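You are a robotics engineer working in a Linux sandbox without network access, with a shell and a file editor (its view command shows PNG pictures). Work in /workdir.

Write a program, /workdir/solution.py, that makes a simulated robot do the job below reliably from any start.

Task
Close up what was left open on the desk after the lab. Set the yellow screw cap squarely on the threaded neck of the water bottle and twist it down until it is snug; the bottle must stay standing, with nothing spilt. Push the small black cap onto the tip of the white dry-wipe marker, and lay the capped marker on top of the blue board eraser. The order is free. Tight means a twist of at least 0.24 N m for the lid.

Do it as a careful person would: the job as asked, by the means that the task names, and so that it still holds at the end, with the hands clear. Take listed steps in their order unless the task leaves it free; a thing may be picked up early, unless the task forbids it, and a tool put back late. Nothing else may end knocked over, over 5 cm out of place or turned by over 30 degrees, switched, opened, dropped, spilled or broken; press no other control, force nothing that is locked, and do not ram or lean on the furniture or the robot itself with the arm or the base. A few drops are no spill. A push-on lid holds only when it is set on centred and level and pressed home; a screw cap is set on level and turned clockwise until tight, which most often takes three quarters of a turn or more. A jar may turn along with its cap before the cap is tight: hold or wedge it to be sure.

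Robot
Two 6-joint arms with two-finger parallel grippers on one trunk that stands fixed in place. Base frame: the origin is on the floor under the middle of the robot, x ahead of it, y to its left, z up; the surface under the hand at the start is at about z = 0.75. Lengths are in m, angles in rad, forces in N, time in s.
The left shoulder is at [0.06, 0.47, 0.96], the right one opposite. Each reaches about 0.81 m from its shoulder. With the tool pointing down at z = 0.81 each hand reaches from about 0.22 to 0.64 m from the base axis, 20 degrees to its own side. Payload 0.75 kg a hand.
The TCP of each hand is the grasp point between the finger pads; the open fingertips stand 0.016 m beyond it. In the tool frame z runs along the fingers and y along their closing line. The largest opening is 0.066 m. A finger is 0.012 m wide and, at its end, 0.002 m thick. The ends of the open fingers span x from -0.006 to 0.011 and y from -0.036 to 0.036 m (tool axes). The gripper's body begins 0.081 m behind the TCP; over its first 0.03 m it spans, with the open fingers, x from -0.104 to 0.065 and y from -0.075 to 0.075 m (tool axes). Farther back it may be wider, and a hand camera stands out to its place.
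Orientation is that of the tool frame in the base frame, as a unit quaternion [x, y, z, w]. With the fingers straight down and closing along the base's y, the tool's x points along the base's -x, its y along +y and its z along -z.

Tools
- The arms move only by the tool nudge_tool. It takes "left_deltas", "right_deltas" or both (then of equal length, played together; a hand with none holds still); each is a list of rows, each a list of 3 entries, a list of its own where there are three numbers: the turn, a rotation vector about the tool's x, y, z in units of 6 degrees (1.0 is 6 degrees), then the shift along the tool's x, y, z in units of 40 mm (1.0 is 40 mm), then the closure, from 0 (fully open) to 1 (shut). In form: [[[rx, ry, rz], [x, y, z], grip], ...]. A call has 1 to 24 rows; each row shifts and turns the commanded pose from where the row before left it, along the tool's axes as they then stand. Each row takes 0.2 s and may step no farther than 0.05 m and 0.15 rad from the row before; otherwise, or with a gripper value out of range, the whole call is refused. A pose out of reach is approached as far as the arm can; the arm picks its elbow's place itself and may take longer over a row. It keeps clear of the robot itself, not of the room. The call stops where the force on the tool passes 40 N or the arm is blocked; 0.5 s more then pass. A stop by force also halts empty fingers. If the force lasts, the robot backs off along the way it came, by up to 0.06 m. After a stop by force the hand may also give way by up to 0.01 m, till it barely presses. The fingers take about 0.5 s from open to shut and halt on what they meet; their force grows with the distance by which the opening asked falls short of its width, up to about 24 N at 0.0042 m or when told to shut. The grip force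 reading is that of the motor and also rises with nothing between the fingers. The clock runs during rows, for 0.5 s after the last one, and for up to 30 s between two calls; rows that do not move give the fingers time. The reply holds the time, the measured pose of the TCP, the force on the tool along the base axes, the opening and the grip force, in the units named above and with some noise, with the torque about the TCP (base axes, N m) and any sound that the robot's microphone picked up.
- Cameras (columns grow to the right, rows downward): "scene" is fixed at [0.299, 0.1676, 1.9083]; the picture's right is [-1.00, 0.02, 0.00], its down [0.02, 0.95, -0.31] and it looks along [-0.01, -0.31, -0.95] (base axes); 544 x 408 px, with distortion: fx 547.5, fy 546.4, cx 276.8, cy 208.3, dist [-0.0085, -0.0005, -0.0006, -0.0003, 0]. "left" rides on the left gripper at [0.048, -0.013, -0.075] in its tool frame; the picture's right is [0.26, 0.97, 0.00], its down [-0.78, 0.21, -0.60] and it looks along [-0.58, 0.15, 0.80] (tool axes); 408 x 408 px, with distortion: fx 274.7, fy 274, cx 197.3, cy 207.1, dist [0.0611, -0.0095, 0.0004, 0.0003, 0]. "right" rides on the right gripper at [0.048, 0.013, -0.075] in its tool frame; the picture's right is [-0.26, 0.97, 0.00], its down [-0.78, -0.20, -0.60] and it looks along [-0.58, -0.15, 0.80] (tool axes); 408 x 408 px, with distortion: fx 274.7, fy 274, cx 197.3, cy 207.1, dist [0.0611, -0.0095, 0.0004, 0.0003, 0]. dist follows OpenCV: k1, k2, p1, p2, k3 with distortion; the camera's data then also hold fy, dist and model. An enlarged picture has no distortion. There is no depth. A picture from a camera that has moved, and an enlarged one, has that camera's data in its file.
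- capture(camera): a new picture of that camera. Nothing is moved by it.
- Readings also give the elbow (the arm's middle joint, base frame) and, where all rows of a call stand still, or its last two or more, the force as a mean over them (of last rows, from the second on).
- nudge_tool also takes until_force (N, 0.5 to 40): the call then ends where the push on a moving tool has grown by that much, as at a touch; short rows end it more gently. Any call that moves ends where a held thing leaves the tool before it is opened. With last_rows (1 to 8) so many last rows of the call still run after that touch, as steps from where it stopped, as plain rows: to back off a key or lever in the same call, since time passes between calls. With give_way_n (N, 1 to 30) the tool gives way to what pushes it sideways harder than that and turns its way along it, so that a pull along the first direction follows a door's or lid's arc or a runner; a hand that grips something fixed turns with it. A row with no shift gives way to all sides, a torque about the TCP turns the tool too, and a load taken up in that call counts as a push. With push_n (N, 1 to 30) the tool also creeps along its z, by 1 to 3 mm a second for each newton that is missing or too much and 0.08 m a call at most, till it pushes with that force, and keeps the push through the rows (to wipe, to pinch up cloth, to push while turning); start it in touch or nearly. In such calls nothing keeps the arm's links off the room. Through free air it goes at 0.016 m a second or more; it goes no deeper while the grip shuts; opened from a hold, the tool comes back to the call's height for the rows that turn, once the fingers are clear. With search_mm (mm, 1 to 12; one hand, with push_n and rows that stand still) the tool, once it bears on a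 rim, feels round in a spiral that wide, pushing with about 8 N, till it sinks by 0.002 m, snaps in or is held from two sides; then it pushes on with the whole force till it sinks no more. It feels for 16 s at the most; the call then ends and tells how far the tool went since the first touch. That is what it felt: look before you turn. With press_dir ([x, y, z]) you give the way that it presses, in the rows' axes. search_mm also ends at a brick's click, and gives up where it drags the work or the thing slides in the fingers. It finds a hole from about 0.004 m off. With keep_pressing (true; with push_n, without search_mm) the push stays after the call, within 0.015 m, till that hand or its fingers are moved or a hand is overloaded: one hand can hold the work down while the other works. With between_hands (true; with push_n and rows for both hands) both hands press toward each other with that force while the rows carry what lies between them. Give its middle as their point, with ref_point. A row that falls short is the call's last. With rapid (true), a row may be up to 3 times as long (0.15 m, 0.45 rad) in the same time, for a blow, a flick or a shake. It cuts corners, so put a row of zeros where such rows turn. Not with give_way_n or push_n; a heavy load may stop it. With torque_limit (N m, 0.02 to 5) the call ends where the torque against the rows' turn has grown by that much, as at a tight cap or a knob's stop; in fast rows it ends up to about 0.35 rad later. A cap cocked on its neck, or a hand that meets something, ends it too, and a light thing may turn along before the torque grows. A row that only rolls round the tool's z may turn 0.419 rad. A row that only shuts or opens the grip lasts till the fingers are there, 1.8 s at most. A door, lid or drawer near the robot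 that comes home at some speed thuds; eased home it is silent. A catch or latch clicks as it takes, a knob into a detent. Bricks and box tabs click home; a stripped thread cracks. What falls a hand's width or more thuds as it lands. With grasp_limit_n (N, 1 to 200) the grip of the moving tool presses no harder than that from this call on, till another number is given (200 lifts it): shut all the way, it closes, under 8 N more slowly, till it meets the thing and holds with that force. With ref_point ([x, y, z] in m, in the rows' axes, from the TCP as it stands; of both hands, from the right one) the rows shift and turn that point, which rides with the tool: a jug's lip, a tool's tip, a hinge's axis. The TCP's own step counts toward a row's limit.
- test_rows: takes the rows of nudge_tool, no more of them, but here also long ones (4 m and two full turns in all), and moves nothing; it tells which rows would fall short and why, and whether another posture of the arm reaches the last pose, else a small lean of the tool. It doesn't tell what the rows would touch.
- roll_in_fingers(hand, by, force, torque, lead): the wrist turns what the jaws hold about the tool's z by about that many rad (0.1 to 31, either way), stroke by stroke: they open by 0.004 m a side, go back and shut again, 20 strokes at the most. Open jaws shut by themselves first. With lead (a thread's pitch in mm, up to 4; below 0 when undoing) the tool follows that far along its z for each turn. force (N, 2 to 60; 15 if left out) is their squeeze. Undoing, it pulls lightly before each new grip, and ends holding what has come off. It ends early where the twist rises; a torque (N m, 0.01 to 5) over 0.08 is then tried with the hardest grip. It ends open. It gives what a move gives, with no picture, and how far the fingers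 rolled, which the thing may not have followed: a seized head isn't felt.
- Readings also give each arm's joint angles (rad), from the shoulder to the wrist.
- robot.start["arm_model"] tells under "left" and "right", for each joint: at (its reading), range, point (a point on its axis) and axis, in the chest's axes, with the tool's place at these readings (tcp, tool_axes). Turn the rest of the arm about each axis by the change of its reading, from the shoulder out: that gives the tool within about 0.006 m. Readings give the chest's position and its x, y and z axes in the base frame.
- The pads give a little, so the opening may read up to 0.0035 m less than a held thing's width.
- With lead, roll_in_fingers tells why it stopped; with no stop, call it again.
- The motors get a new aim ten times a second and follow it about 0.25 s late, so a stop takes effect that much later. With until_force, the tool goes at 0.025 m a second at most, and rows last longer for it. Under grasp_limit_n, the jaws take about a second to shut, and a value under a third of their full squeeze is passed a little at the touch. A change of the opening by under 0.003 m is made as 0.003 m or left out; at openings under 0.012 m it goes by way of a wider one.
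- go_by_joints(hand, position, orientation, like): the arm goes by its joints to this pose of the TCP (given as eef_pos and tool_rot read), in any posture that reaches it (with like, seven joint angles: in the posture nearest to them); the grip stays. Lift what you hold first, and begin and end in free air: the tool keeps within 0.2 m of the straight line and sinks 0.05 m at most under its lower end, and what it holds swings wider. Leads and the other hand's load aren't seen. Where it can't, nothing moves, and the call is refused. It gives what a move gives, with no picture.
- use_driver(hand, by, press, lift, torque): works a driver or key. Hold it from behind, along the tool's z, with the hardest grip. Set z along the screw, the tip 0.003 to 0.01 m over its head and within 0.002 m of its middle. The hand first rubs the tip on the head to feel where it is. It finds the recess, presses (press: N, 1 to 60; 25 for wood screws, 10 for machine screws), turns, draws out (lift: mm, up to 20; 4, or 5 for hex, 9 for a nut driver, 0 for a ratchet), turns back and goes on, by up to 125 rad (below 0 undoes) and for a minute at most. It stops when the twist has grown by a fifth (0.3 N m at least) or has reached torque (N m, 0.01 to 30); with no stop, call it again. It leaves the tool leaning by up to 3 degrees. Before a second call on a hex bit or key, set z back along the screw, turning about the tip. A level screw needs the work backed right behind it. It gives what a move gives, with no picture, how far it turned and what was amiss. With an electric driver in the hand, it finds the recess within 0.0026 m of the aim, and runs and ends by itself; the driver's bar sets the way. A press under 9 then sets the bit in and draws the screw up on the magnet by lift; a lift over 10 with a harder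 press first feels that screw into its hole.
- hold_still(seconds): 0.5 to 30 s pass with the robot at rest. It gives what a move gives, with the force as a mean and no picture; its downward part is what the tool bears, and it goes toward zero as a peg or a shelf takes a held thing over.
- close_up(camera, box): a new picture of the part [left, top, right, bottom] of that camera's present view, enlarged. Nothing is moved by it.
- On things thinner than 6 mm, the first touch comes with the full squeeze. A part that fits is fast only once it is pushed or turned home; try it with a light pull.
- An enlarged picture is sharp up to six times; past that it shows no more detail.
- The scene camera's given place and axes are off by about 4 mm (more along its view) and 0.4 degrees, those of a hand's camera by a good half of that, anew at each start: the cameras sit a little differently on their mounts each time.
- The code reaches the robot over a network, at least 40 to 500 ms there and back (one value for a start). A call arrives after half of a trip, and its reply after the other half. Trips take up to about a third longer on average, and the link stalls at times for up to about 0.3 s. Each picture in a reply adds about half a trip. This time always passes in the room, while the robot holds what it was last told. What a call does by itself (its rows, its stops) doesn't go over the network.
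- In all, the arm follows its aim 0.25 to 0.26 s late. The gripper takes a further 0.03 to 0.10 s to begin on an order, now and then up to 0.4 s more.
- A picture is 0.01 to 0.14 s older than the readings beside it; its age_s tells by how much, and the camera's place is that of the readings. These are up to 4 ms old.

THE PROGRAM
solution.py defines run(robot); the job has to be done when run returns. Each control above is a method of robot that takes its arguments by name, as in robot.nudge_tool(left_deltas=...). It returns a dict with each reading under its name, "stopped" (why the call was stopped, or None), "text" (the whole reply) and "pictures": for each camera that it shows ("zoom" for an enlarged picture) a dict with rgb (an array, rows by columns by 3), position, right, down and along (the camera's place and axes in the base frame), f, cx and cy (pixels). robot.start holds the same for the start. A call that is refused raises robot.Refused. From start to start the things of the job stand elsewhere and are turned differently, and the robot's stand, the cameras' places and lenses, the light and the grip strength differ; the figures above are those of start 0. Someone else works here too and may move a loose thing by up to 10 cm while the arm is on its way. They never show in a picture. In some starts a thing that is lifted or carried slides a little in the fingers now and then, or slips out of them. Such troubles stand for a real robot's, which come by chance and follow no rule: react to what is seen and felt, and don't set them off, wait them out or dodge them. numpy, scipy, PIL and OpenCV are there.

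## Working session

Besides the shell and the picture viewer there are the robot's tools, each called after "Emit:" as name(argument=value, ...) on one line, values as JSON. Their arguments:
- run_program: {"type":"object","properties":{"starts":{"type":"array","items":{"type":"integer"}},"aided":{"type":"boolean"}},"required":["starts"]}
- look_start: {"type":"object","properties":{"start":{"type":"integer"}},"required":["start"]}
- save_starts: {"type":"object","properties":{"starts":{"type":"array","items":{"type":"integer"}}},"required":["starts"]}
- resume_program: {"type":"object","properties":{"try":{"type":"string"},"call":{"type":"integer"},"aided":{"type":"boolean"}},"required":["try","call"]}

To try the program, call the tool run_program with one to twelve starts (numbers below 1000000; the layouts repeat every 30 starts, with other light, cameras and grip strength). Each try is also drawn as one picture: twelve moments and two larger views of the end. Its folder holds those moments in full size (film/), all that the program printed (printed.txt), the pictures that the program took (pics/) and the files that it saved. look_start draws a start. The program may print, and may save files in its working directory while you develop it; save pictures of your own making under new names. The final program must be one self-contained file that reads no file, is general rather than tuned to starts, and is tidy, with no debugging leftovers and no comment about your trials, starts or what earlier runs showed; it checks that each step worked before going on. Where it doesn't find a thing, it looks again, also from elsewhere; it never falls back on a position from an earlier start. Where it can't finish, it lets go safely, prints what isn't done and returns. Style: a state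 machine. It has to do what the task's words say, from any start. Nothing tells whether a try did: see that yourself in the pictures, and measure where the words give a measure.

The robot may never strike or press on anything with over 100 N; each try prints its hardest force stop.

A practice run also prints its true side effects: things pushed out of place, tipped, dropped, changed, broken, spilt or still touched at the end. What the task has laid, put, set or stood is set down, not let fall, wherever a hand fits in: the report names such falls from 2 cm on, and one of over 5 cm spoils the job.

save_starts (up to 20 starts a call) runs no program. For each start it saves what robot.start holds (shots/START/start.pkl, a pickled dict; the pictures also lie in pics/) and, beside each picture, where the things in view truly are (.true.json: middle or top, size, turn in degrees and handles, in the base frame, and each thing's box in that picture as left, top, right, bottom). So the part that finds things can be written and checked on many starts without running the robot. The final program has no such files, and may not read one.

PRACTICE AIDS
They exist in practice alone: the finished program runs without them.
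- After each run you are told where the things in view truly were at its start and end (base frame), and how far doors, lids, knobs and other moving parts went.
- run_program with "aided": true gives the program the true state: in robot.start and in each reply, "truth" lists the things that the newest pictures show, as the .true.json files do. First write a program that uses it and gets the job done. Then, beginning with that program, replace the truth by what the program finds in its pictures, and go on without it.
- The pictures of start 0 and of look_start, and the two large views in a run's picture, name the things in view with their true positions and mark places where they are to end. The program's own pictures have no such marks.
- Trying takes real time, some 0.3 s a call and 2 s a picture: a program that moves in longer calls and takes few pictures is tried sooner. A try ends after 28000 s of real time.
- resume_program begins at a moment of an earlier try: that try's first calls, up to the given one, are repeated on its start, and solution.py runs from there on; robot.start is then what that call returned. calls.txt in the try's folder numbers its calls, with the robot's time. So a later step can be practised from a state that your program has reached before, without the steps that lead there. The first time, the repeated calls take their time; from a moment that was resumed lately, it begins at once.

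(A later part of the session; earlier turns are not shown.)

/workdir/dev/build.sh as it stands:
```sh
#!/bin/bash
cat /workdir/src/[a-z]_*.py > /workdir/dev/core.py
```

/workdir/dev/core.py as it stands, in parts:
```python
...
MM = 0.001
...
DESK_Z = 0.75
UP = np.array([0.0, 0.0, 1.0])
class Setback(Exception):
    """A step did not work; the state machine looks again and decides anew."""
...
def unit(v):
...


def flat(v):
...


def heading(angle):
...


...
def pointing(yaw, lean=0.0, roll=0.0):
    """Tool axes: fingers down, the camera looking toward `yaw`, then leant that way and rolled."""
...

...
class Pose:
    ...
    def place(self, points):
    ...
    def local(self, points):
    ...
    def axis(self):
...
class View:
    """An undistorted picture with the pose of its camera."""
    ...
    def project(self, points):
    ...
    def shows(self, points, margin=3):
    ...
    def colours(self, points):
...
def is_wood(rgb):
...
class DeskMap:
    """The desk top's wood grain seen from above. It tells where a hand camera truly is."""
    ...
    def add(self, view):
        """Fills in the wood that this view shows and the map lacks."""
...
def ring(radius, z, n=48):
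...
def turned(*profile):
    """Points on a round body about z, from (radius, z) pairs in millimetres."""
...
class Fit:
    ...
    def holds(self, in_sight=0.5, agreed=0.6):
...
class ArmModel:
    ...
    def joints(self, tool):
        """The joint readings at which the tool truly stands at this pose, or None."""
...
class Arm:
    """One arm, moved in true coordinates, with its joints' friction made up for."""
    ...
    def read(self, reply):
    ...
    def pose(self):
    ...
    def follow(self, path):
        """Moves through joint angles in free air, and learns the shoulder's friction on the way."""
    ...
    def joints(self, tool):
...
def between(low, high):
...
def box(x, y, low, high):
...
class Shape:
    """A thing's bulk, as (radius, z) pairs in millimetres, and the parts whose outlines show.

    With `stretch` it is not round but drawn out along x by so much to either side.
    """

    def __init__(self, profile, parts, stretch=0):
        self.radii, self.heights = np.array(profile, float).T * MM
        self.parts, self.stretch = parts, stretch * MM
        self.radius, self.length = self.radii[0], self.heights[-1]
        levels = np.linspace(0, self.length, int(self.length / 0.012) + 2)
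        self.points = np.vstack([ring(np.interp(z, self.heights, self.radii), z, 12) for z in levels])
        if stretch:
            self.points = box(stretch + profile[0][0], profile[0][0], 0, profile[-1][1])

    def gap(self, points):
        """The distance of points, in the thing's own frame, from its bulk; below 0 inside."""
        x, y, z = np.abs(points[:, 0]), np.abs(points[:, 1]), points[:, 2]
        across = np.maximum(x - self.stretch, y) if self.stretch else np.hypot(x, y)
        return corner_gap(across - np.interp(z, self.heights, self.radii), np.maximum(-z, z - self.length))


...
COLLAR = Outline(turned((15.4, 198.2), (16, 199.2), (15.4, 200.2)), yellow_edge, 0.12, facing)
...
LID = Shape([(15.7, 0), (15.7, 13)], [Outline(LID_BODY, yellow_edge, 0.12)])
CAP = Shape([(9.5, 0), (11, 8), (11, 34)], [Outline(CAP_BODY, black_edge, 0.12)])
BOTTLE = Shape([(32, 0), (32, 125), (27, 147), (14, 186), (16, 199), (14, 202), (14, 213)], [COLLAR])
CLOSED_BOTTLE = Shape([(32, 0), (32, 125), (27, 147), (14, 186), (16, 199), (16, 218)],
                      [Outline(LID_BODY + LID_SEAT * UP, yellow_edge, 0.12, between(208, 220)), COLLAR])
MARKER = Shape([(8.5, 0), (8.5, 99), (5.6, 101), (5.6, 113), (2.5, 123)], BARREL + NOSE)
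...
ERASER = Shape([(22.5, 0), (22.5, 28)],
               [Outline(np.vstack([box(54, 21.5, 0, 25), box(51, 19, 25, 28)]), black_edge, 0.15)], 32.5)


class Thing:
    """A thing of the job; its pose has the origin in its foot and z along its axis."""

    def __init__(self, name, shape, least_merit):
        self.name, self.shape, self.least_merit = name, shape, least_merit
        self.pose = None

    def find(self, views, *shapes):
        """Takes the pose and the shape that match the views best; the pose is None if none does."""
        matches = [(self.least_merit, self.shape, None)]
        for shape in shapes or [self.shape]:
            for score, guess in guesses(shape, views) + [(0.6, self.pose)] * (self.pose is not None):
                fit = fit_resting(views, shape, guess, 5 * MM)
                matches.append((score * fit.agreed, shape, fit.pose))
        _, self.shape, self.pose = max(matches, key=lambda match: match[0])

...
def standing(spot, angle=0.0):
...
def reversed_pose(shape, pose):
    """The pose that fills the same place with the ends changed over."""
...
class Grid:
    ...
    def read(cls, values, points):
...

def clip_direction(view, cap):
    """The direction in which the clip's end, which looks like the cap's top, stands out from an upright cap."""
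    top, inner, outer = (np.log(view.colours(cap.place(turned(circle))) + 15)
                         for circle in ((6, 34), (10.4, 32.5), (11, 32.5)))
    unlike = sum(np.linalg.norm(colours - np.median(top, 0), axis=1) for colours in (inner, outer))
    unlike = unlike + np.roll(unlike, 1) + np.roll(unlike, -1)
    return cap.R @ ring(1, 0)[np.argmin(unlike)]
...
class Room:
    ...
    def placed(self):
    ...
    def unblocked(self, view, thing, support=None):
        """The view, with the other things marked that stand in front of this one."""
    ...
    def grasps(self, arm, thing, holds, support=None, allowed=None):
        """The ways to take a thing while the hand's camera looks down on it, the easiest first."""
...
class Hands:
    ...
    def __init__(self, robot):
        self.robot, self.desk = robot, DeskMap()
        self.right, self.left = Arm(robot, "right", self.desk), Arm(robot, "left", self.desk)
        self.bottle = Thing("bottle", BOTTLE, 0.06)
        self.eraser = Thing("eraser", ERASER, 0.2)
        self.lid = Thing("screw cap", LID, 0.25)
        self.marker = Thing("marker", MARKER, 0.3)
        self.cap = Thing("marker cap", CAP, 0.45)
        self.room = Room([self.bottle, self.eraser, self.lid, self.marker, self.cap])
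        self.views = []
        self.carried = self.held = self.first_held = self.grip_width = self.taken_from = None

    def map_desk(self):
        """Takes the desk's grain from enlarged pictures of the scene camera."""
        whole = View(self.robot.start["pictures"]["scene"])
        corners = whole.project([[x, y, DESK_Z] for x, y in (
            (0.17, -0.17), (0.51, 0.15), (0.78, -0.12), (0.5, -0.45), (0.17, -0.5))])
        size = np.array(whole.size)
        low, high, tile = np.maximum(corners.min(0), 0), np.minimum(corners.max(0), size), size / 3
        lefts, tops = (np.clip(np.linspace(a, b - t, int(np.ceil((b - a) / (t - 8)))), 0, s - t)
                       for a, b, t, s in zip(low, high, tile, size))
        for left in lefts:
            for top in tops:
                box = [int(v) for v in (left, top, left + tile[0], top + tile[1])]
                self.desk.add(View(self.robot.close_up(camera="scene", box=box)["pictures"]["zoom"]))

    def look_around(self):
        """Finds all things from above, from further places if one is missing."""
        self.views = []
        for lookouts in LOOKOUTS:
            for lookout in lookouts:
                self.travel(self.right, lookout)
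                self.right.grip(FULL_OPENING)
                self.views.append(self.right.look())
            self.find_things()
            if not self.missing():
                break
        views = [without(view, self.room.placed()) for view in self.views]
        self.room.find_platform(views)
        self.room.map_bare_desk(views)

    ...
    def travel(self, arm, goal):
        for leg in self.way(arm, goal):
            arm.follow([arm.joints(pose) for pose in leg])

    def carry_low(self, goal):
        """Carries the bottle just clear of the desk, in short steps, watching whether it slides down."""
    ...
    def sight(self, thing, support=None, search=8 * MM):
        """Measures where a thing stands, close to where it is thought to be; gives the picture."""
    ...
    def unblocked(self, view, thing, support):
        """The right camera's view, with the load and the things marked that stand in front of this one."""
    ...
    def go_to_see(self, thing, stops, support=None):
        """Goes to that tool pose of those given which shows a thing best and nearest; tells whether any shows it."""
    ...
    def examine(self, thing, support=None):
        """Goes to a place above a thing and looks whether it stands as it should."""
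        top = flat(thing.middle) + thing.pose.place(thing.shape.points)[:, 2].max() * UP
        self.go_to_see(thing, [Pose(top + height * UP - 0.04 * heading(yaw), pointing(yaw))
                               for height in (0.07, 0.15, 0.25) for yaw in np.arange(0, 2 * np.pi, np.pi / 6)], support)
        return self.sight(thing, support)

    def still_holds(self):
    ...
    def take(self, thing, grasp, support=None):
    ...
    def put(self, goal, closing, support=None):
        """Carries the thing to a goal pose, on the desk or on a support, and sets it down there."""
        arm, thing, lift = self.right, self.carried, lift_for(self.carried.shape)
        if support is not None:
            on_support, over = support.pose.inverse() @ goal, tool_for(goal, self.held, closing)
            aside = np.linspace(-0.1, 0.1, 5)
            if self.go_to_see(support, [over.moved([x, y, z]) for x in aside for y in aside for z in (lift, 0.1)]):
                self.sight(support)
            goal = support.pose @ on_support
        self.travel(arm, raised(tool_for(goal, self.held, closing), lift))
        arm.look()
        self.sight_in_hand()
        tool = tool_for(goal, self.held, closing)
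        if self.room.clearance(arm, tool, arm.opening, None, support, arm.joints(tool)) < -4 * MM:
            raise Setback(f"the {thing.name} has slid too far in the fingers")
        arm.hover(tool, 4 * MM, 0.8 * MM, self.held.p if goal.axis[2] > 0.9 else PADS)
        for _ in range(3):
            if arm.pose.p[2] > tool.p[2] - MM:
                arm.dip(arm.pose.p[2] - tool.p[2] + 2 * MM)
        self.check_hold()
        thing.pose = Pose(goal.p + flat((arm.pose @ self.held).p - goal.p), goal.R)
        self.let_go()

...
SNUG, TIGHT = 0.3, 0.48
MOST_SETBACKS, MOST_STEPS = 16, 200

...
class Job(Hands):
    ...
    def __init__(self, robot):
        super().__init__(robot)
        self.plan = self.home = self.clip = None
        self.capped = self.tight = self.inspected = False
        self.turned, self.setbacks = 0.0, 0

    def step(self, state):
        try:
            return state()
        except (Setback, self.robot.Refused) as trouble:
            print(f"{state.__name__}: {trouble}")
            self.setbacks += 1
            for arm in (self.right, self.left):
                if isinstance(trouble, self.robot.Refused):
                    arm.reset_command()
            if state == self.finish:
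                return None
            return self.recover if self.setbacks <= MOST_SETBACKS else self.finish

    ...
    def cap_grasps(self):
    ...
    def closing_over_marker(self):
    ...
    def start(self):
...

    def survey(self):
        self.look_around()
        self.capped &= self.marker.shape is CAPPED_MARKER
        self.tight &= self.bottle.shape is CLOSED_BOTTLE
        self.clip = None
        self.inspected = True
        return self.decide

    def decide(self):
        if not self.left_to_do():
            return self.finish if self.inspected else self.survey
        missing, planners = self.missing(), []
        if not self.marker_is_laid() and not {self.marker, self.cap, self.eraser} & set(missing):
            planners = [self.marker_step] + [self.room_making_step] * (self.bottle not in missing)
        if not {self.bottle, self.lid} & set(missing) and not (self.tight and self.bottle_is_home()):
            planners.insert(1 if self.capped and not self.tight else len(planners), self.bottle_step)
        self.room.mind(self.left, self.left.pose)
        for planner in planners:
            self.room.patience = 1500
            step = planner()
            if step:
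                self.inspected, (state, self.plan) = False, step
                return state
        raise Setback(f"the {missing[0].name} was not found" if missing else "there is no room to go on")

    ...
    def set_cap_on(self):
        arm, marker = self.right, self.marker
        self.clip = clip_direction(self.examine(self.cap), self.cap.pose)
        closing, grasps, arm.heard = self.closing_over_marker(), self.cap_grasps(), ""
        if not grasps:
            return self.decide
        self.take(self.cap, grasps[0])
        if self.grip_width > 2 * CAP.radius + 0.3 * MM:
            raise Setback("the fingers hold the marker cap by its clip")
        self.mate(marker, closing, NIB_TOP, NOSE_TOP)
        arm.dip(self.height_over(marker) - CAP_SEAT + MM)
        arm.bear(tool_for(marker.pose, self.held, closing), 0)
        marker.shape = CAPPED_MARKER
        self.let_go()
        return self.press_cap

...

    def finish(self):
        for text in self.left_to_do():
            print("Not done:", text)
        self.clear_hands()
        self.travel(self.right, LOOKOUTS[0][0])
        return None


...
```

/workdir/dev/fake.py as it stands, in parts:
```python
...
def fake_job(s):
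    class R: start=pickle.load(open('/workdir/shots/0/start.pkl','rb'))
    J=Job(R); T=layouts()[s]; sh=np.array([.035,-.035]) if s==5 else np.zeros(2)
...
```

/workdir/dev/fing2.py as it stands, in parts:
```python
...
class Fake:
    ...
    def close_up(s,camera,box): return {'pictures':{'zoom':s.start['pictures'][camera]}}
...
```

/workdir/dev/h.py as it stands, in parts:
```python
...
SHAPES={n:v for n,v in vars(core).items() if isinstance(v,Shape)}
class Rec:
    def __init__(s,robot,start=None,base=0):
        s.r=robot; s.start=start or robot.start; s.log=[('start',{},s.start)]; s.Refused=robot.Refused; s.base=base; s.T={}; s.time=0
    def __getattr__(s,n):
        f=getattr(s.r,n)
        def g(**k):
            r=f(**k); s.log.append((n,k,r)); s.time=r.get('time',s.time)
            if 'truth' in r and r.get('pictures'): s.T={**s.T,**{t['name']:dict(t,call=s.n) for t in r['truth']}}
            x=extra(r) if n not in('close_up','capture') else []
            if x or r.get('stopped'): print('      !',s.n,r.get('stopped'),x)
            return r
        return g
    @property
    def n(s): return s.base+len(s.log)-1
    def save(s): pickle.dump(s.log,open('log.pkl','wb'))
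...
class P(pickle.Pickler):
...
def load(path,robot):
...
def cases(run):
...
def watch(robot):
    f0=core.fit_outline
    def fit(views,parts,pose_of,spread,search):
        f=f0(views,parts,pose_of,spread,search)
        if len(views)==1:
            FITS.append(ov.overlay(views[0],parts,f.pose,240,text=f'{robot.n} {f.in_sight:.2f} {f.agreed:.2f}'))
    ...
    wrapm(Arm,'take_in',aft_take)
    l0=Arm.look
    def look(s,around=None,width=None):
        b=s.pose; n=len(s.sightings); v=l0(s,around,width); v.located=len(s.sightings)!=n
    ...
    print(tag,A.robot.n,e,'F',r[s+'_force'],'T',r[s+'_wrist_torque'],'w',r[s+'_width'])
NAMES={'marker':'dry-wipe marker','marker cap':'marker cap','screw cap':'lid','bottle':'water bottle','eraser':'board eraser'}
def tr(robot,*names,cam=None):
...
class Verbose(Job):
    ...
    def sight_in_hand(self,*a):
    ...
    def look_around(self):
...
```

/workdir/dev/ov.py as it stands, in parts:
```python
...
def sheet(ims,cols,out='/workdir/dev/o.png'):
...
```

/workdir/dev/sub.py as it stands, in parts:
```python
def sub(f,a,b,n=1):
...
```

```bash
cd /workdir/dev; cat > t_m.py <<'E'
from h import *
ims=[]
for run in sys.argv[2:]:
    for c in cases(run):
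        if c['shape']==sys.argv[1] and c['kind']=='fit_resting':
            v=c['views'][0]; sh=SHAPES[c['shape']]; P=c['fit'].pose
            d=unit(v.pose.p-P.place(UP*sh.length/2))@P.axis
            t=c['truth'].get(NAMES['marker cap' if c['shape']=='CAP' else 'screw cap'])
            pts=v.project(P.place(sh.points)); lo,hi=pts.min(0),pts.max(0); m=(lo+hi)/2; h=(hi-lo).max()*.6; s=160/(2*h)
            im=cv2.warpAffine(v.rgb,np.array([[s,0,80-s*m[0]],[0,s,80-s*m[1]]]),(160,160),flags=cv2.INTER_AREA)
            if c['shape']=='CAP': im=(255*(im/255.)**.55).astype(np.uint8)
            cv2.putText(im,f"{run[9:]}:{c['call']} {t['tilt']} {d:.1f}",(2,11),0,0.4,(255,0,0),1); ims.append(im)
print(len(ims)); ov.sheet(ims[:70],10)
E
python t_m.py CAP 027_start1/ 027_start14 027_start18 027_start9
```

```text
Traceback (most recent call last):
  File "/workdir/dev/t_m.py", line 4, in <module>
    for c in cases(run):
             ~~~~~^^^^^
  File "/workdir/dev/h.py", line 45, in cases
    C=pickle.load(open(glob.glob(f'/workdir/runs/{run}*/cases.pkl')[0],'rb'))
                       ~~~~~~~~~~~~~~~~~~~~~~~~~~~~~~~~~~~~~~~~~~~~^^^
IndexError: list index out of range
```

```bash
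cd /workdir/dev; python - <<'E'
import re
s=open('h.py').read()
s=s.replace("glob.glob(f'/workdir/runs/{run}*/cases.pkl')[0]","sorted(glob.glob(f'/workdir/runs/{run}*/cases.pkl'),key=len)[0]")
open('h.py','w').write(s)
E
python t_m.py CAP 027_start1 027_start14 027_start18 027_start9
```

```text
48
```

View /workdir/dev/o.png

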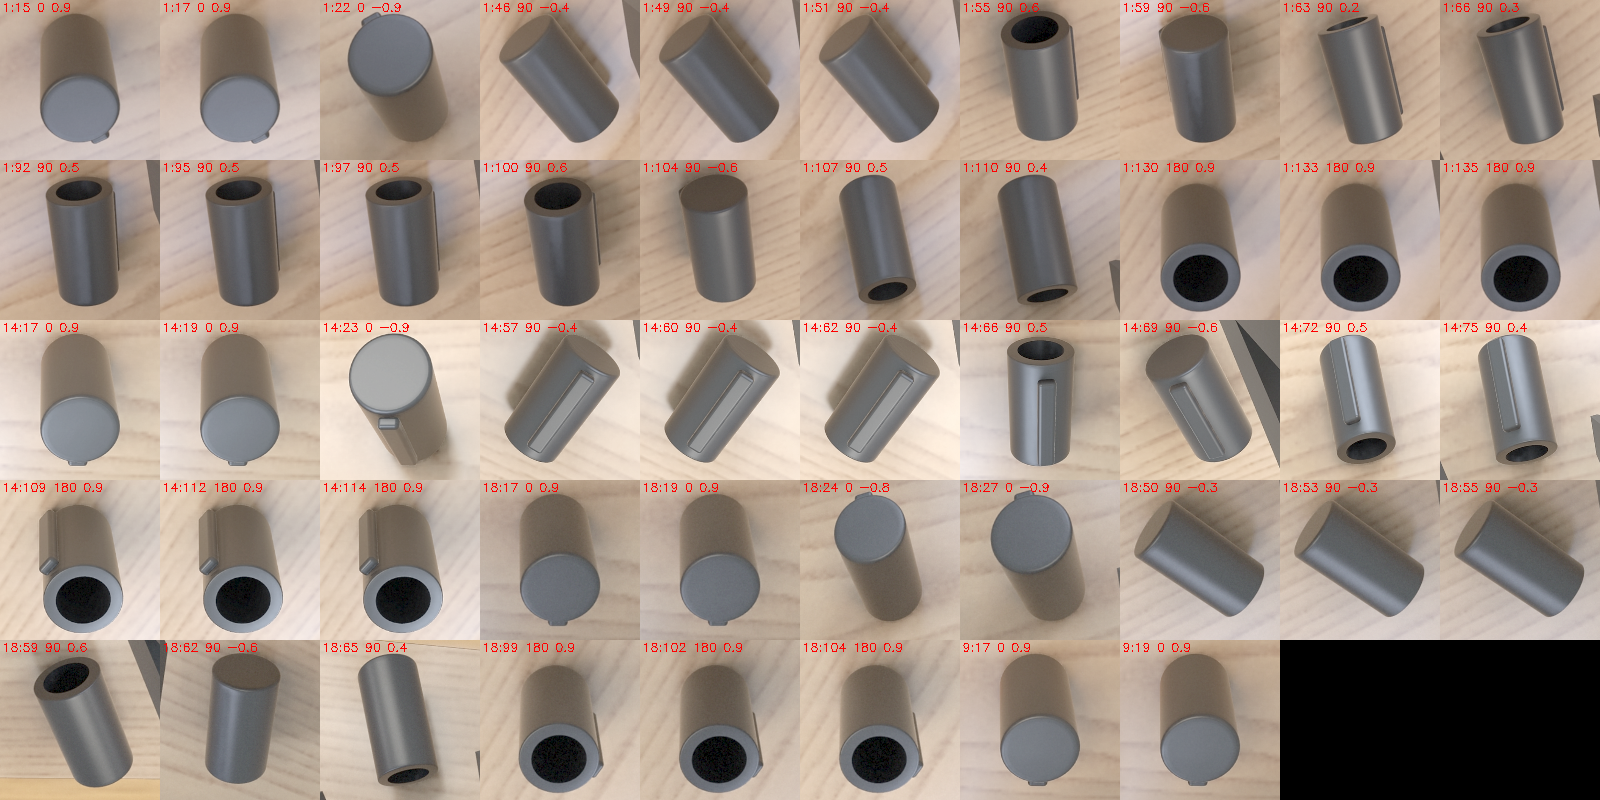

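```bash
cd /workdir/dev; python t_m.py LID 027_start1 027_start14 027_start18 027_start9
```

```text
57
```

View /workdir/dev/o.png

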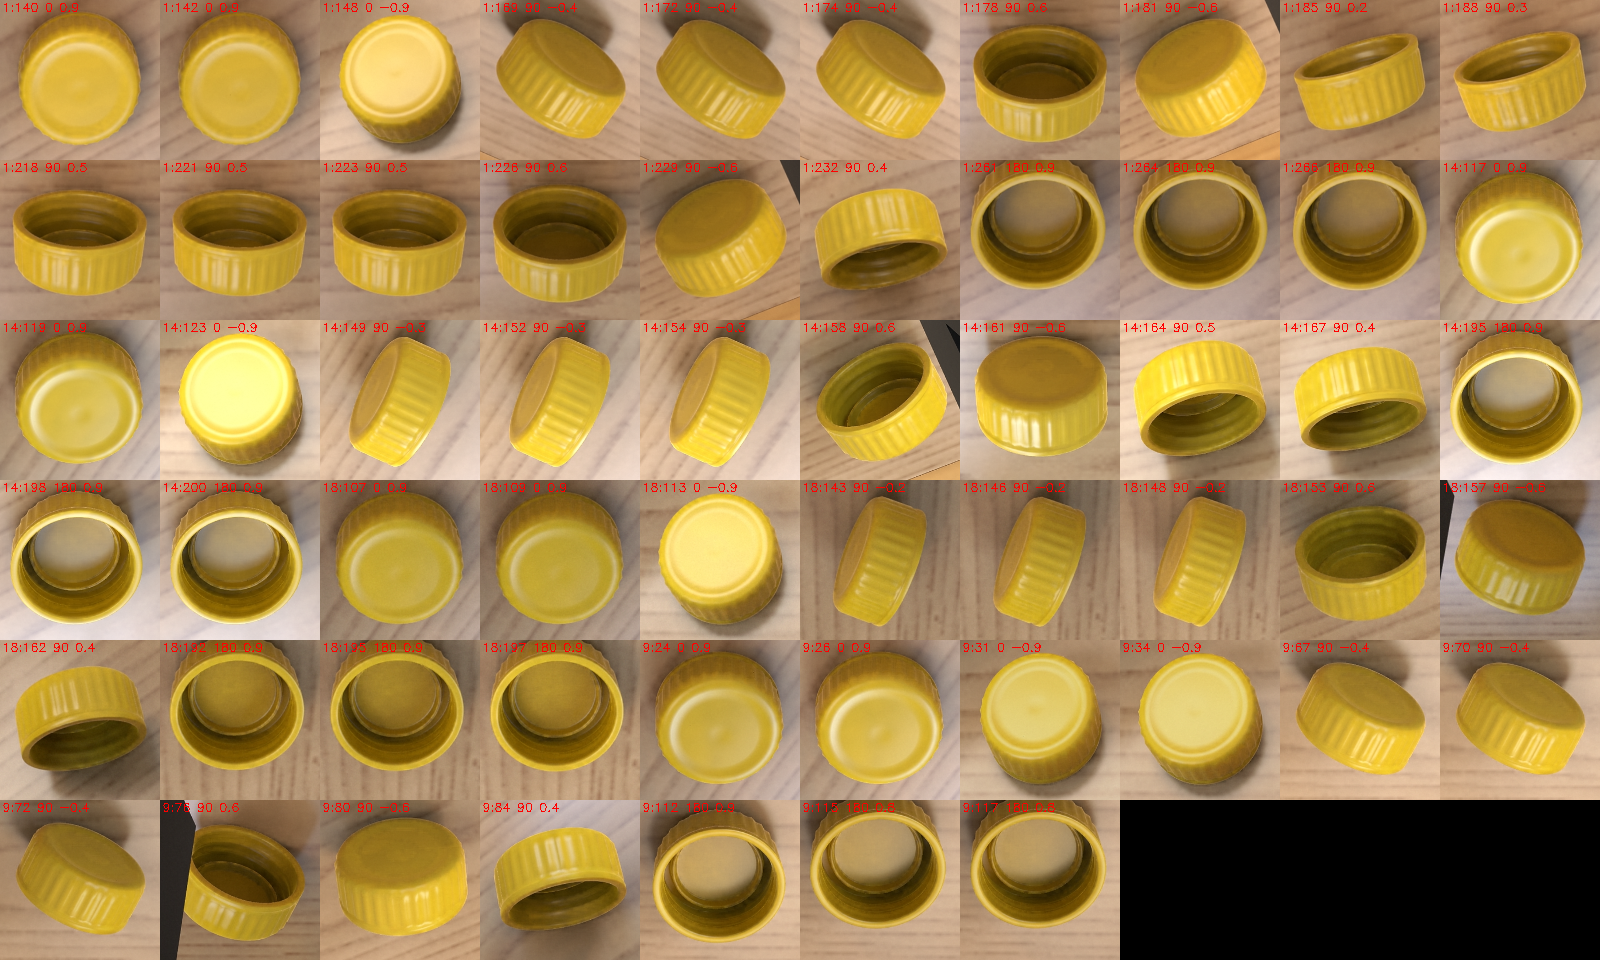

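```bash
cd /workdir/dev; cat > t_m2.py <<'E'
from h import *
def hollowness(view,shape,pose):
    r=shape.radius/MM
    z=shape.length/MM*(pose.local(view.pose.p)[2]>shape.length/2)
    inner,rim=(pose.place(turned(*[(s*r,z) for s in shares])) for shares in (((0.2,0.35,0.5),(0.85,)) if shape is CAP else ((0.3,0.5,0.7),(0.9,))))
    a,b=(np.log(view.colours(p)[:,1]+5) for p in (inner,rim))
    return np.median(b)-np.percentile(a,20), np.median(a)-np.percentile(a,10)
for name in('CAP','LID'):
  out={'mouth':[],'closed':[]}
  for run in sys.argv[1:]:
    for c in cases(run):
        if c['shape']==name and c['kind']=='fit_resting':
            v=c['views'][0]; sh=SHAPES[c['shape']]; P=c['fit'].pose
            if not c['fit'].holds(.18,.33): continue
            d=unit(v.pose.p-P.place(UP*sh.length/2))@P.axis
            t=c['truth'].get(NAMES['marker cap' if c['shape']=='CAP' else 'screw cap'])
            mouth= run.startswith('027') and (t['tilt']>170 or (t['tilt']>45 and d>0))
            out['mouth' if mouth else 'closed'].append((*hollowness(v,sh,P),abs(d),c['fit'].agreed))
  for k,v in out.items(): print(name,k,len(v)); print(np.array(sorted(v,reverse=k=='closed'))[:26].T)
E
python t_m2.py 027_start1 027_start14 027_start18 027_start9 026_start0 026_start1 026_start4 026_start6 026_start10 026_start21
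```

```text
CAP mouth 23
[[0.87 1.04 1.36 1.41 1.44 1.44 1.5  1.53 1.55 1.57 1.69 1.85 1.88 1.97 2.01 2.01 2.06 2.13 2.16 2.2  2.21 2.22 2.26]
 [0.87 0.46 0.34 0.18 0.18 0.2  0.25 0.31 0.32 0.44 0.11 0.34 0.36 0.18 0.18 0.18 0.18 0.34 0.34 0.15 0.18 0.15 0.15]
 [0.23 0.32 0.49 0.49 0.5  0.46 0.63 0.5  0.44 0.54 0.38 0.61 0.41 0.64 0.88 0.89 0.88 0.89 0.89 0.88 0.89 0.88 0.88]
 [0.72 0.72 1.   1.   0.95 0.99 0.84 1.   0.97 1.   0.9  1.   0.95 0.68 0.5  0.49 0.51 0.42 0.42 0.53 0.44 0.54 0.51]]
CAP closed 43
[[0.15 0.14 0.12 0.11 0.09 0.08 0.07 0.05 0.03 0.03 0.02 0.02 0.01 0.01 0.01 0.01 0.01 0.01 0.01 0.01 0.   0.   0.   0.   0.   0.  ]
 [0.08 0.09 0.12 0.09 0.09 0.05 0.05 0.03 0.06 0.1  0.03 0.02 0.03 0.05 0.04 0.03 0.03 0.03 0.03 0.04 0.05 0.04 0.04 0.04 0.04 0.04]
 [0.95 0.94 0.94 0.94 0.95 0.62 0.6  0.85 0.63 0.95 0.97 0.88 0.88 0.61 0.4  0.97 0.32 0.33 0.98 0.88 0.39 0.89 0.32 0.89 0.42 0.41]
 [0.56 0.58 0.57 0.57 0.65 1.   1.   0.91 0.98 0.57 0.59 0.58 0.81 0.99 0.99 0.58 0.9  0.91 0.59 0.77 0.99 0.83 0.91 0.9  0.98 0.97]]
LID mouth 27
[[-0.01  0.12  0.15  0.22  0.22  0.23  0.24  0.24  0.25  0.25  0.26  0.27  0.3   0.37  0.41  0.54  0.56  0.57  0.7   0.7   0.71  0.75  0.78  0.78  0.85  0.85]
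 [ 0.17  0.24  0.26  0.26  0.25  0.31  0.21  0.36  0.37  0.29  0.3   0.33  0.41  0.3   0.28  0.3   0.26  0.27  0.24  0.23  0.25  0.29  0.29  0.28  0.43  0.42]
 [ 0.23  0.33  0.37  0.6   0.36  0.46  0.39  0.38  0.57  0.47  0.47  0.6   0.46  0.62  0.61  0.86  0.87  0.87  0.87  0.85  0.87  0.86  0.86  0.86  0.85  0.85]
 [ 0.87  0.88  0.89  1.    0.87  0.9   0.9   0.9   0.98  0.9   0.9   0.99  0.98  0.98  0.99  0.53  0.45  0.49  0.38  0.4   0.38  0.72  0.71  0.7   0.36  0.4 ]]
LID closed 40
[[ 0.17  0.14  0.1   0.09  0.07  0.07  0.07  0.06  0.05  0.04  0.04  0.04  0.03  0.03  0.02  0.01  0.01  0.01  0.01  0.    0.   -0.01 -0.01 -0.02 -0.03 -0.03]
 [ 0.06  0.07  0.06  0.07  0.06  0.06  0.05  0.07  0.05  0.07  0.07  0.05  0.08  0.05  0.05  0.09  0.05  0.05  0.08  0.05  0.02  0.02  0.04  0.05  0.07  0.07]
 [ 0.63  0.59  0.58  0.58  0.39  0.39  0.61  0.29  0.42  0.28  0.28  0.42  0.22  0.43  0.43  0.22  0.87  0.87  0.22  0.87  0.94  0.94  0.87  0.94  0.86  0.86]
 [ 0.85  0.93  0.9   0.9   0.9   0.88  0.91  0.83  0.88  0.85  0.82  0.87  0.74  0.9   0.89  0.7   0.96  0.96  0.72  0.97  0.96  0.97  0.98  0.99  0.97  0.96]]
```

```bash
cd /workdir/dev; ls ../shots | tr '\n' ' '; cat > t_w.py <<'E'
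from h import *
import json
ims=[]
for d in sorted(glob.glob('/workdir/shots/*'))[:40]:
    st=pickle.load(open(d+'/start.pkl','rb')); v=View(st['pictures']['scene'])
    T=json.load(open(glob.glob(d+'/pics/*scene*.true.json')[0]))
    T=T if isinstance(T,list) else T.get('things',T)
    b=[t for t in T if t['name']=='water bottle']
    if not b: continue
    P=standing(b[0]['centre']); w=is_wood(v.rgb)
    pts=P.place(np.vstack([ring(.012,z,6) for z in np.arange(.02,.17,.01)])); u=np.round(v.project(pts)).astype(int)
    c=u.mean(0).astype(int); im=cv2.resize(v.rgb[c[1]-30:c[1]+30,c[0]-30:c[0]+30],(160,160),interpolation=cv2.INTER_CUBIC)
    cv2.putText(im,'%s %.2f'%(d.split('/')[-1],w[u[:,1],u[:,0]].mean()),(2,11),0,0.4,(255,0,0),1); ims.append(im)
ov.sheet(ims,10)
E
python t_w.py
```

```text
0 1 10 11 12 13 14 15 16 17 18 19 2 20 21 22 23 24 25 26 27 28 29 3 30 31 32 33 34 35 36 37 38 39 4 5 6 7 8 9 
```

View /workdir/dev/o.png

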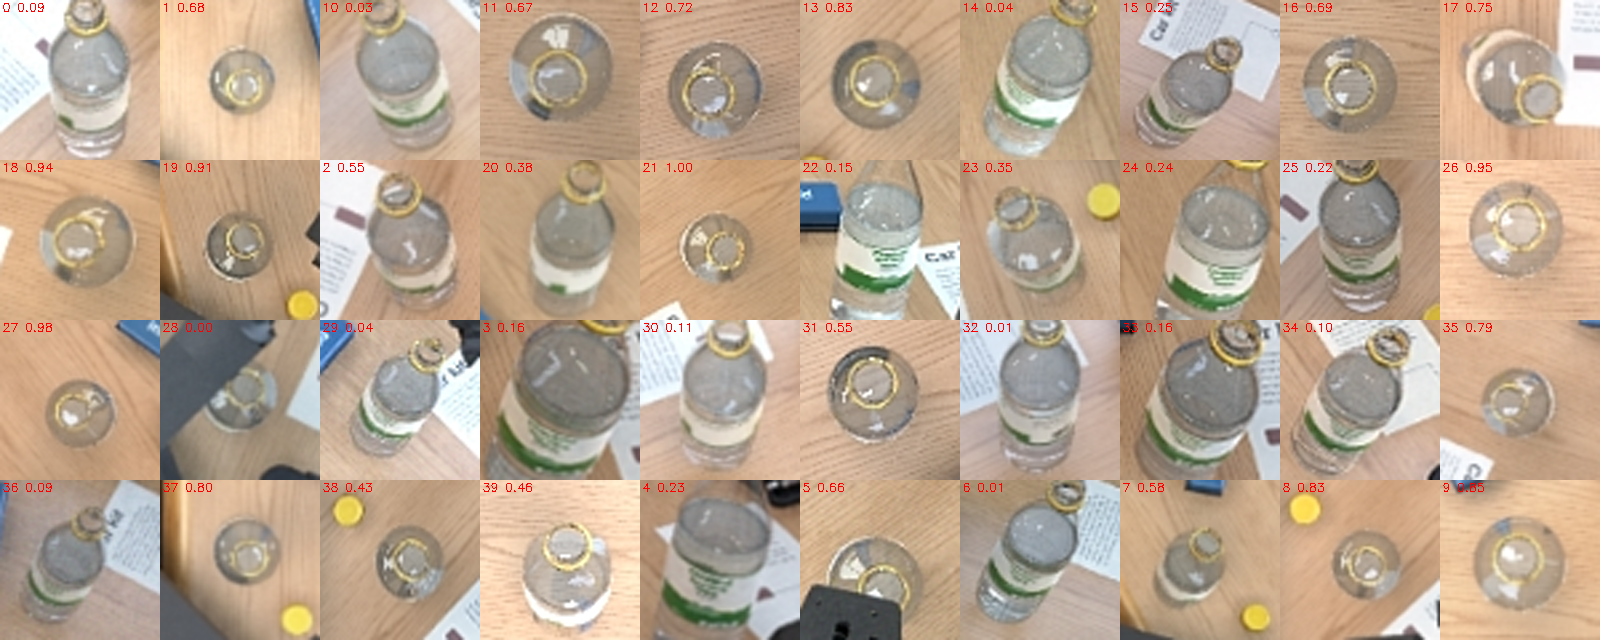

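View /workdir/runs/027_start14/film.png

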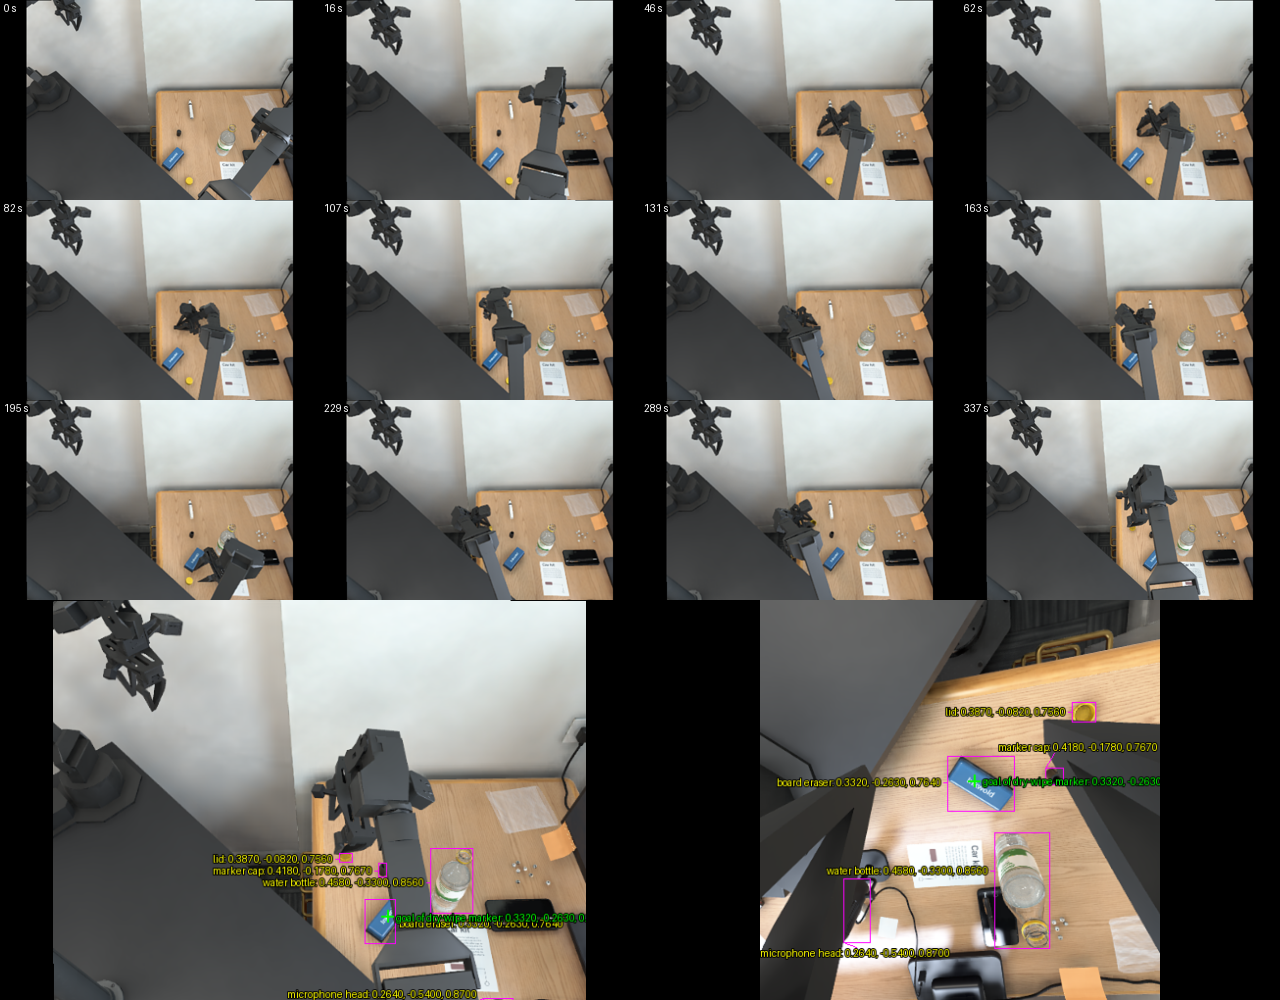

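```bash
cd /workdir/dev; cat sub.py; python - <<'E'
from sub import sub
sub('d','''    With `stretch` it is not round but drawn out along x by so much to either side.
    """

    def __init__(self, profile, parts, stretch=0):''','''    With `stretch` it is not round but drawn out along x by so much to either side.
    `core` holds points that always show in the thing's own colour.
    """

    def __init__(self, profile, parts, stretch=0, core=None):''')
sub('d','''        if stretch:
            self.points = box(stretch + profile[0][0], profile[0][0], 0, profile[-1][1])
''','''        self.core = np.outer(np.linspace(0.15, 0.8, 12) * self.length, UP) if core is None else core
        if stretch:
            self.points = box(stretch + profile[0][0], profile[0][0], 0, profile[-1][1])
''')
sub('d','''(14, 202), (14, 213)], [COLLAR])''','''(14, 202), (14, 213)], [COLLAR],
               core=COLLAR.body)''')
sub('d','''between(208, 220)), COLLAR])''','''between(208, 220)), COLLAR],
                      core=turned((8, 216)))''')
sub('d','''black_edge, 0.15)], 32.5)''','''black_edge, 0.15)],
               stretch=32.5, core=np.vstack([box(x, 13, 26, 26) for x in (15, 30, 45)]))''')
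sub('d','''    def __init__(self, name, shape, least_merit):
        self.name, self.shape, self.least_merit = name, shape, least_merit''','''    def __init__(self, name, shape, colour, least_merit):
        self.name, self.shape, self.colour, self.least_merit = name, shape, colour, least_merit''')
sub('d','''    @property
    def middle(self):''','''    def bareness(self, view):
        """The share of the thing's place at which the view shows bare wood instead."""
        points = self.pose.place(self.shape.core)
        colours = view.colours(points)
        return np.mean(view.shows(points) & is_wood(colours[None])[0] & (self.colour(colours, view.wood) < 0.2))

    def is_gone(self, view):
        return self.bareness(view) > (0.97 if self.shape is BOTTLE else 0.4)

    @property
    def middle(self):''')
sub('d','''def clip_direction(view, cap):''','''def end_on(shape, pose, eye):
    """How squarely an eye looks at a thing's top (1) or at its foot (-1)."""
    return unit(pose.local(eye) - UP * shape.length / 2)[2]


def by_mouth(view, shape, pose):
    """The cap's pose with its foot at the mouth, which shows as a dark hollow within a brighter rim."""
    squareness, radius = end_on(shape, pose, view.pose.p), shape.radius / MM
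    z = shape.length / MM * (squareness > 0)
    inside, rim = (pose.place(turned(*[(r, z) for r in radii]))
                   for radii in (np.linspace(0.3, 1, 3) * (radius - 4.7), [radius - 1.5]))
    if abs(squareness) < 0.4 or view.shows(inside).mean() < 0.7:
        return pose
    inside, rim = (np.log(view.colours(points)[view.shows(points), 1] + 5) for points in (inside, rim))
    hollow = np.median(rim) + np.median(inside) - 2 * np.percentile(inside, 15) > 0.25 + 0.3 * abs(squareness)
    return reversed_pose(shape, pose) if hollow == (squareness > 0) else pose


def clip_direction(view, cap):''')
sub('f','''BOTTLE, 0.06)''','''BOTTLE, is_yellow, 0.06)''')
sub('f','''ERASER, 0.2)''','''ERASER, is_blue, 0.2)''')
sub('f','''LID, 0.25)''','''LID, is_yellow, 0.25)''')
sub('f','''MARKER, 0.3)''','''MARKER, is_white, 0.3)''')
sub('f','''CAP, 0.45)''','''CAP, is_black, 0.45)''')
sub('f','''        self.views = []
        self.carried = self.held = self.first_held = self.grip_width = self.taken_from = None
''','''        self.views, self.watchful = [], False
        self.carried = self.held = self.first_held = self.grip_width = self.taken_from = self.clip = None
''')
sub('f','''        whole = View(self.robot.start["pictures"]["scene"])
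        corners = whole.project([[x, y, DESK_Z] for x, y in (
            (0.17, -0.17), (0.51, 0.15), (0.78, -0.12), (0.5, -0.45), (0.17, -0.5))])
        size = np.array(whole.size)
        low, high, tile = np.maximum(corners.min(0), 0), np.minimum(corners.max(0), size), size / 3
''','''        low, high = self.scene_box([[x, y, DESK_Z] for x, y in (
            (0.17, -0.17), (0.51, 0.15), (0.78, -0.12), (0.5, -0.45), (0.17, -0.5))])
        size = np.array(self.scene.size)
        tile = size / 3
''')
sub('f','''                box = [int(v) for v in (left, top, left + tile[0], top + tile[1])]
                self.desk.add(View(self.robot.close_up(camera="scene", box=box)["pictures"]["zoom"]))
''','''                self.desk.add(self.scene_view(left, top, left + tile[0], top + tile[1]))

    def watch_desk(self, view=None):
        """Checks in a view, by default one of the scene camera, that nobody has moved a thing."""
        if not self.watchful:
            return
        things = self.room.placed()
        if view is None:
            around = [thing.middle + 0.12 * heading(a) for thing in things for a in np.arange(4) * np.pi / 2]
            view = self.scene_view(*np.ravel(self.scene_box(around)))
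        for thing in things:
            if thing.is_gone(view):
                before = thing.pose
                thing.find([view])
                thing.pose = thing.pose or before
                raise Setback(f"the {thing.name} has been moved")
''')
sub('f','''    def map_desk(self):''','''    def scene_box(self, points):
        pixels = self.scene.project(np.array(points))
        return np.maximum(pixels.min(0), 0), np.minimum(pixels.max(0), self.scene.size)

    def scene_view(self, *window):
        return View(self.robot.close_up(camera="scene", box=[int(v) for v in window])["pictures"]["zoom"])

    def map_desk(self):''')
sub('f','''        self.robot, self.desk = robot, DeskMap()
''','''        self.robot, self.desk, self.scene = robot, DeskMap(), View(robot.start["pictures"]["scene"])
''')
sub('f','''            arm.follow([arm.joints(pose) for pose in leg])
''','''            arm.follow([arm.joints(pose) for pose in leg])
        self.watch_desk()
''')
sub('f','''        self.right.look()
        view = self.unblocked(self.close_view''','''        self.watch_desk(self.right.look())
        view = self.unblocked(self.close_view''')
sub('f','''        arm.look()
        self.sight_in_hand()
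        tool = tool_for''','''        self.watch_desk(arm.look())
        self.sight_in_hand()
        tool = tool_for''')
sub('f','''        """Goes to a place above a thing and looks whether it stands as it should."""
        top = flat(thing.middle) + thing.pose.place(thing.shape.points)[:, 2].max() * UP
        self.go_to_see(thing, [Pose(top + height * UP - 0.04 * heading(yaw), pointing(yaw))
                               for height in (0.07, 0.15, 0.25) for yaw in np.arange(0, 2 * np.pi, np.pi / 6)], support)
        return self.sight(thing, support)
''','''        """Goes to a place above a thing and looks how it stands; of a cap, also where its mouth and clip are."""
        top = flat(thing.middle) + thing.pose.place(thing.shape.points)[:, 2].max() * UP
        is_cap = thing.shape in (CAP, LID)
        stops = [Pose(top + height * UP - back * heading(yaw), pointing(yaw))
                 for height, back in ((0.07, 0.04), (0.15, 0.04), (0.25, 0.04), (0.07, 0.07), (0.12, 0.11))
                 for yaw in np.arange(0, 2 * np.pi, np.pi / 6)]
        if is_cap:
            stops = [stop for stop in stops if abs(end_on(thing.shape, thing.pose, (stop @ self.right.camera).p)) > 0.48]
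        self.go_to_see(thing, stops, support)
        view = self.sight(thing, support)
        if is_cap:
            thing.pose = by_mouth(view, thing.shape, thing.pose)
        if thing is self.cap:
            self.clip = clip_direction(view, thing.pose) if thing.upright else None
''')
sub('g','''self.plan = self.home = self.clip = None''','''self.plan = self.home = None''')
sub('g','''        self.turned, self.setbacks = 0.0, 0
''','''        self.turned, self.setbacks, self.dead_ends = 0.0, 0, 0
''')
sub('g','''            self.setbacks += 1
''','''            self.setbacks, self.watchful = self.setbacks + 1, False
''')
sub('g','''self.recover if self.setbacks <= MOST_SETBACKS else self.finish''','''self.recover if self.setbacks <= MOST_SETBACKS and self.dead_ends <= MOST_DEAD_ENDS else self.finish''')
sub('g','''MOST_SETBACKS, MOST_STEPS = 16, 200''','''MOST_SETBACKS, MOST_DEAD_ENDS, MOST_STEPS = 16, 2, 200''')
sub('g','''    def survey(self):
        self.look_around()
''','''    def survey(self):
        self.watchful = False
        self.look_around()
''')
sub('g','''        self.clip = None
        self.inspected = True
''','''        for loose in (self.lid, self.cap):
            if loose.pose is not None:
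                self.examine(loose)
        self.inspected = self.watchful = True
''')
sub('g','''                self.inspected, (state, self.plan) = False, step
                return state
''','''                self.inspected, self.dead_ends, (state, self.plan) = False, 0, step
                return state
        self.dead_ends += 1
''')
sub('g','''        self.clip = clip_direction(self.examine(self.cap), self.cap.pose)
        closing, grasps, arm.heard = self.closing_over_marker(), self.cap_grasps(), ""
        if not grasps:
            return self.decide
        self.take(self.cap, grasps[0])
''','''        closing, arm.heard = self.closing_over_marker(), ""
        self.take(self.cap, self.cap_grasps()[0])
''')
sub('g','''    def finish(self):
''','''    def finish(self):
        self.watchful = False
''')
s=open('h.py').read()
s=s.replace("    l0=Arm.look\n","""    b0=Thing.bareness
    def bareness(s,view):
        b=b0(s,view)
        if b>(0.8 if s.shape is BOTTLE else 0.1): print('      bare',robot.n,s.name,'%.2f'%b,'scene' if view.pose.p[2]>1.4 else 'hand')
        return b
    Thing.bareness=bareness
    l0=Arm.look
""")
open('h.py','w').write(s)
E
bash build.sh; cat > t_m2.py <<'E'
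from h import *
for name in('CAP','LID'):
  n=0;bad=[]
  for run in sys.argv[1:]:
    for c in cases(run):
        if c['shape']==name and c['kind']=='fit_resting':
            v=c['views'][0]; sh=SHAPES[c['shape']]; P=c['fit'].pose
            if not c['fit'].holds(.18,.33): continue
            d=end_on(sh,P,v.pose.p)
            if abs(d)<.4: continue
            flip=by_mouth(v,sh,P) is not P
            t=c['truth'].get(NAMES['marker cap' if c['shape']=='CAP' else 'screw cap'])
            should=run.startswith('027') and (t['tilt']>45 or P.axis[2]<-.9)
            n+=1
            if flip!=should: bad.append((run,c['call'],round(d,2),t['tilt']))
  print(name,n,bad)
E
python t_m2.py 027_start1 027_start14 027_start18 027_start9 026_start0 026_start1 026_start4 026_start6 026_start10 026_start21
```

```text
def sub(f,a,b,n=1):
    f='/workdir/src/'+{'a':'a_geometry','b':'b_vision','c':'c_arm','d':'d_things','e':'e_plan','f':'f_job','g':'g_states'}[f]+'.py' if len(f)==1 else f
    s=open(f).read(); assert s.count(a)>=1,(f,a)
    assert n==0 or s.count(a)==1,('many',f,a)
    open(f,'w').write(s.replace(a,b))
CAP 57 []
LID 53 [('027_start18', 153, np.float64(0.6), 90)]
```

```bash
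cd /workdir/dev; cat > t_m3.py <<'E'
from h import *
def H(view,shape,pose,pc):
    squareness, radius = end_on(shape, pose, view.pose.p), shape.radius / MM
    z = shape.length / MM * (squareness > 0)
    inside, rim = (pose.place(turned(*[(r, z) for r in radii])) for radii in (np.linspace(0.3, 1, 3) * (radius - 4.7), [radius - 1.5]))
    inside, rim = (np.log(view.colours(points)[view.shows(points), 1] + 5) for points in (inside, rim))
    return np.median(rim) + np.median(inside) - 2 * np.percentile(inside, pc)
for name in('CAP','LID'):
  out={}
  for run in sys.argv[1:]:
    for c in cases(run):
        if c['shape']==name and c['kind']=='fit_resting':
            v=c['views'][0]; sh=SHAPES[c['shape']]; P=c['fit'].pose
            if not c['fit'].holds(.18,.33): continue
            d=end_on(sh,P,v.pose.p)
            if abs(d)<.4: continue
            t=c['truth'].get(NAMES['marker cap' if c['shape']=='CAP' else 'screw cap'])
            mouth= run.startswith('027') and (t['tilt']>170 or (t['tilt']>45 and d>0))
            out.setdefault((mouth,abs(P.axis[2])>.9),[]).append([H(v,sh,P,p) for p in (5,10,15)])
  for k,v in out.items(): print(name,'mouth,upright',k,len(v),np.min(v,0),np.max(v,0))
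E
python t_m3.py 027_start1 027_start14 027_start18 027_start9 026_start0 026_start1 026_start4 026_start6 026_start10 026_start21
```

```text
CAP mouth,upright (False, np.True_) 30 [-0.02 -0.02 -0.04] [0.31 0.27 0.22]
CAP mouth,upright (np.False_, np.False_) 7 [0.05 0.04 0.02] [0.18 0.16 0.12]
CAP mouth,upright (np.True_, np.False_) 11 [1.74 1.62 1.53] [2.52 2.36 2.14]
CAP mouth,upright (True, np.True_) 9 [2.35 2.   2.  ] [2.79 2.66 2.65]
LID mouth,upright (False, np.True_) 23 [-0.08 -0.14 -0.16] [0.13 0.09 0.04]
LID mouth,upright (np.False_, np.False_) 9 [0.09 0.08 0.06] [0.31 0.25 0.23]
LID mouth,upright (np.True_, np.False_) 9 [0.67 0.48 0.4 ] [1.03 0.9  0.79]
LID mouth,upright (True, np.True_) 12 [1.21 0.97 0.82] [1.8  1.46 1.29]
```

```bash
cd /workdir/dev; python - <<'E'
from sub import sub
sub('d','''2 * np.percentile(inside, 15) > 0.25 + 0.3 * abs(squareness)''','''2 * np.percentile(inside, 5) > 0.5''')
E
bash build.sh; cd ..; printf "import sys; sys.path.insert(0,'/workdir/dev')\nfrom h import *\nrun=harness(Verbose,steps=70)\n" > solution.py
```

```text
(no output)
```

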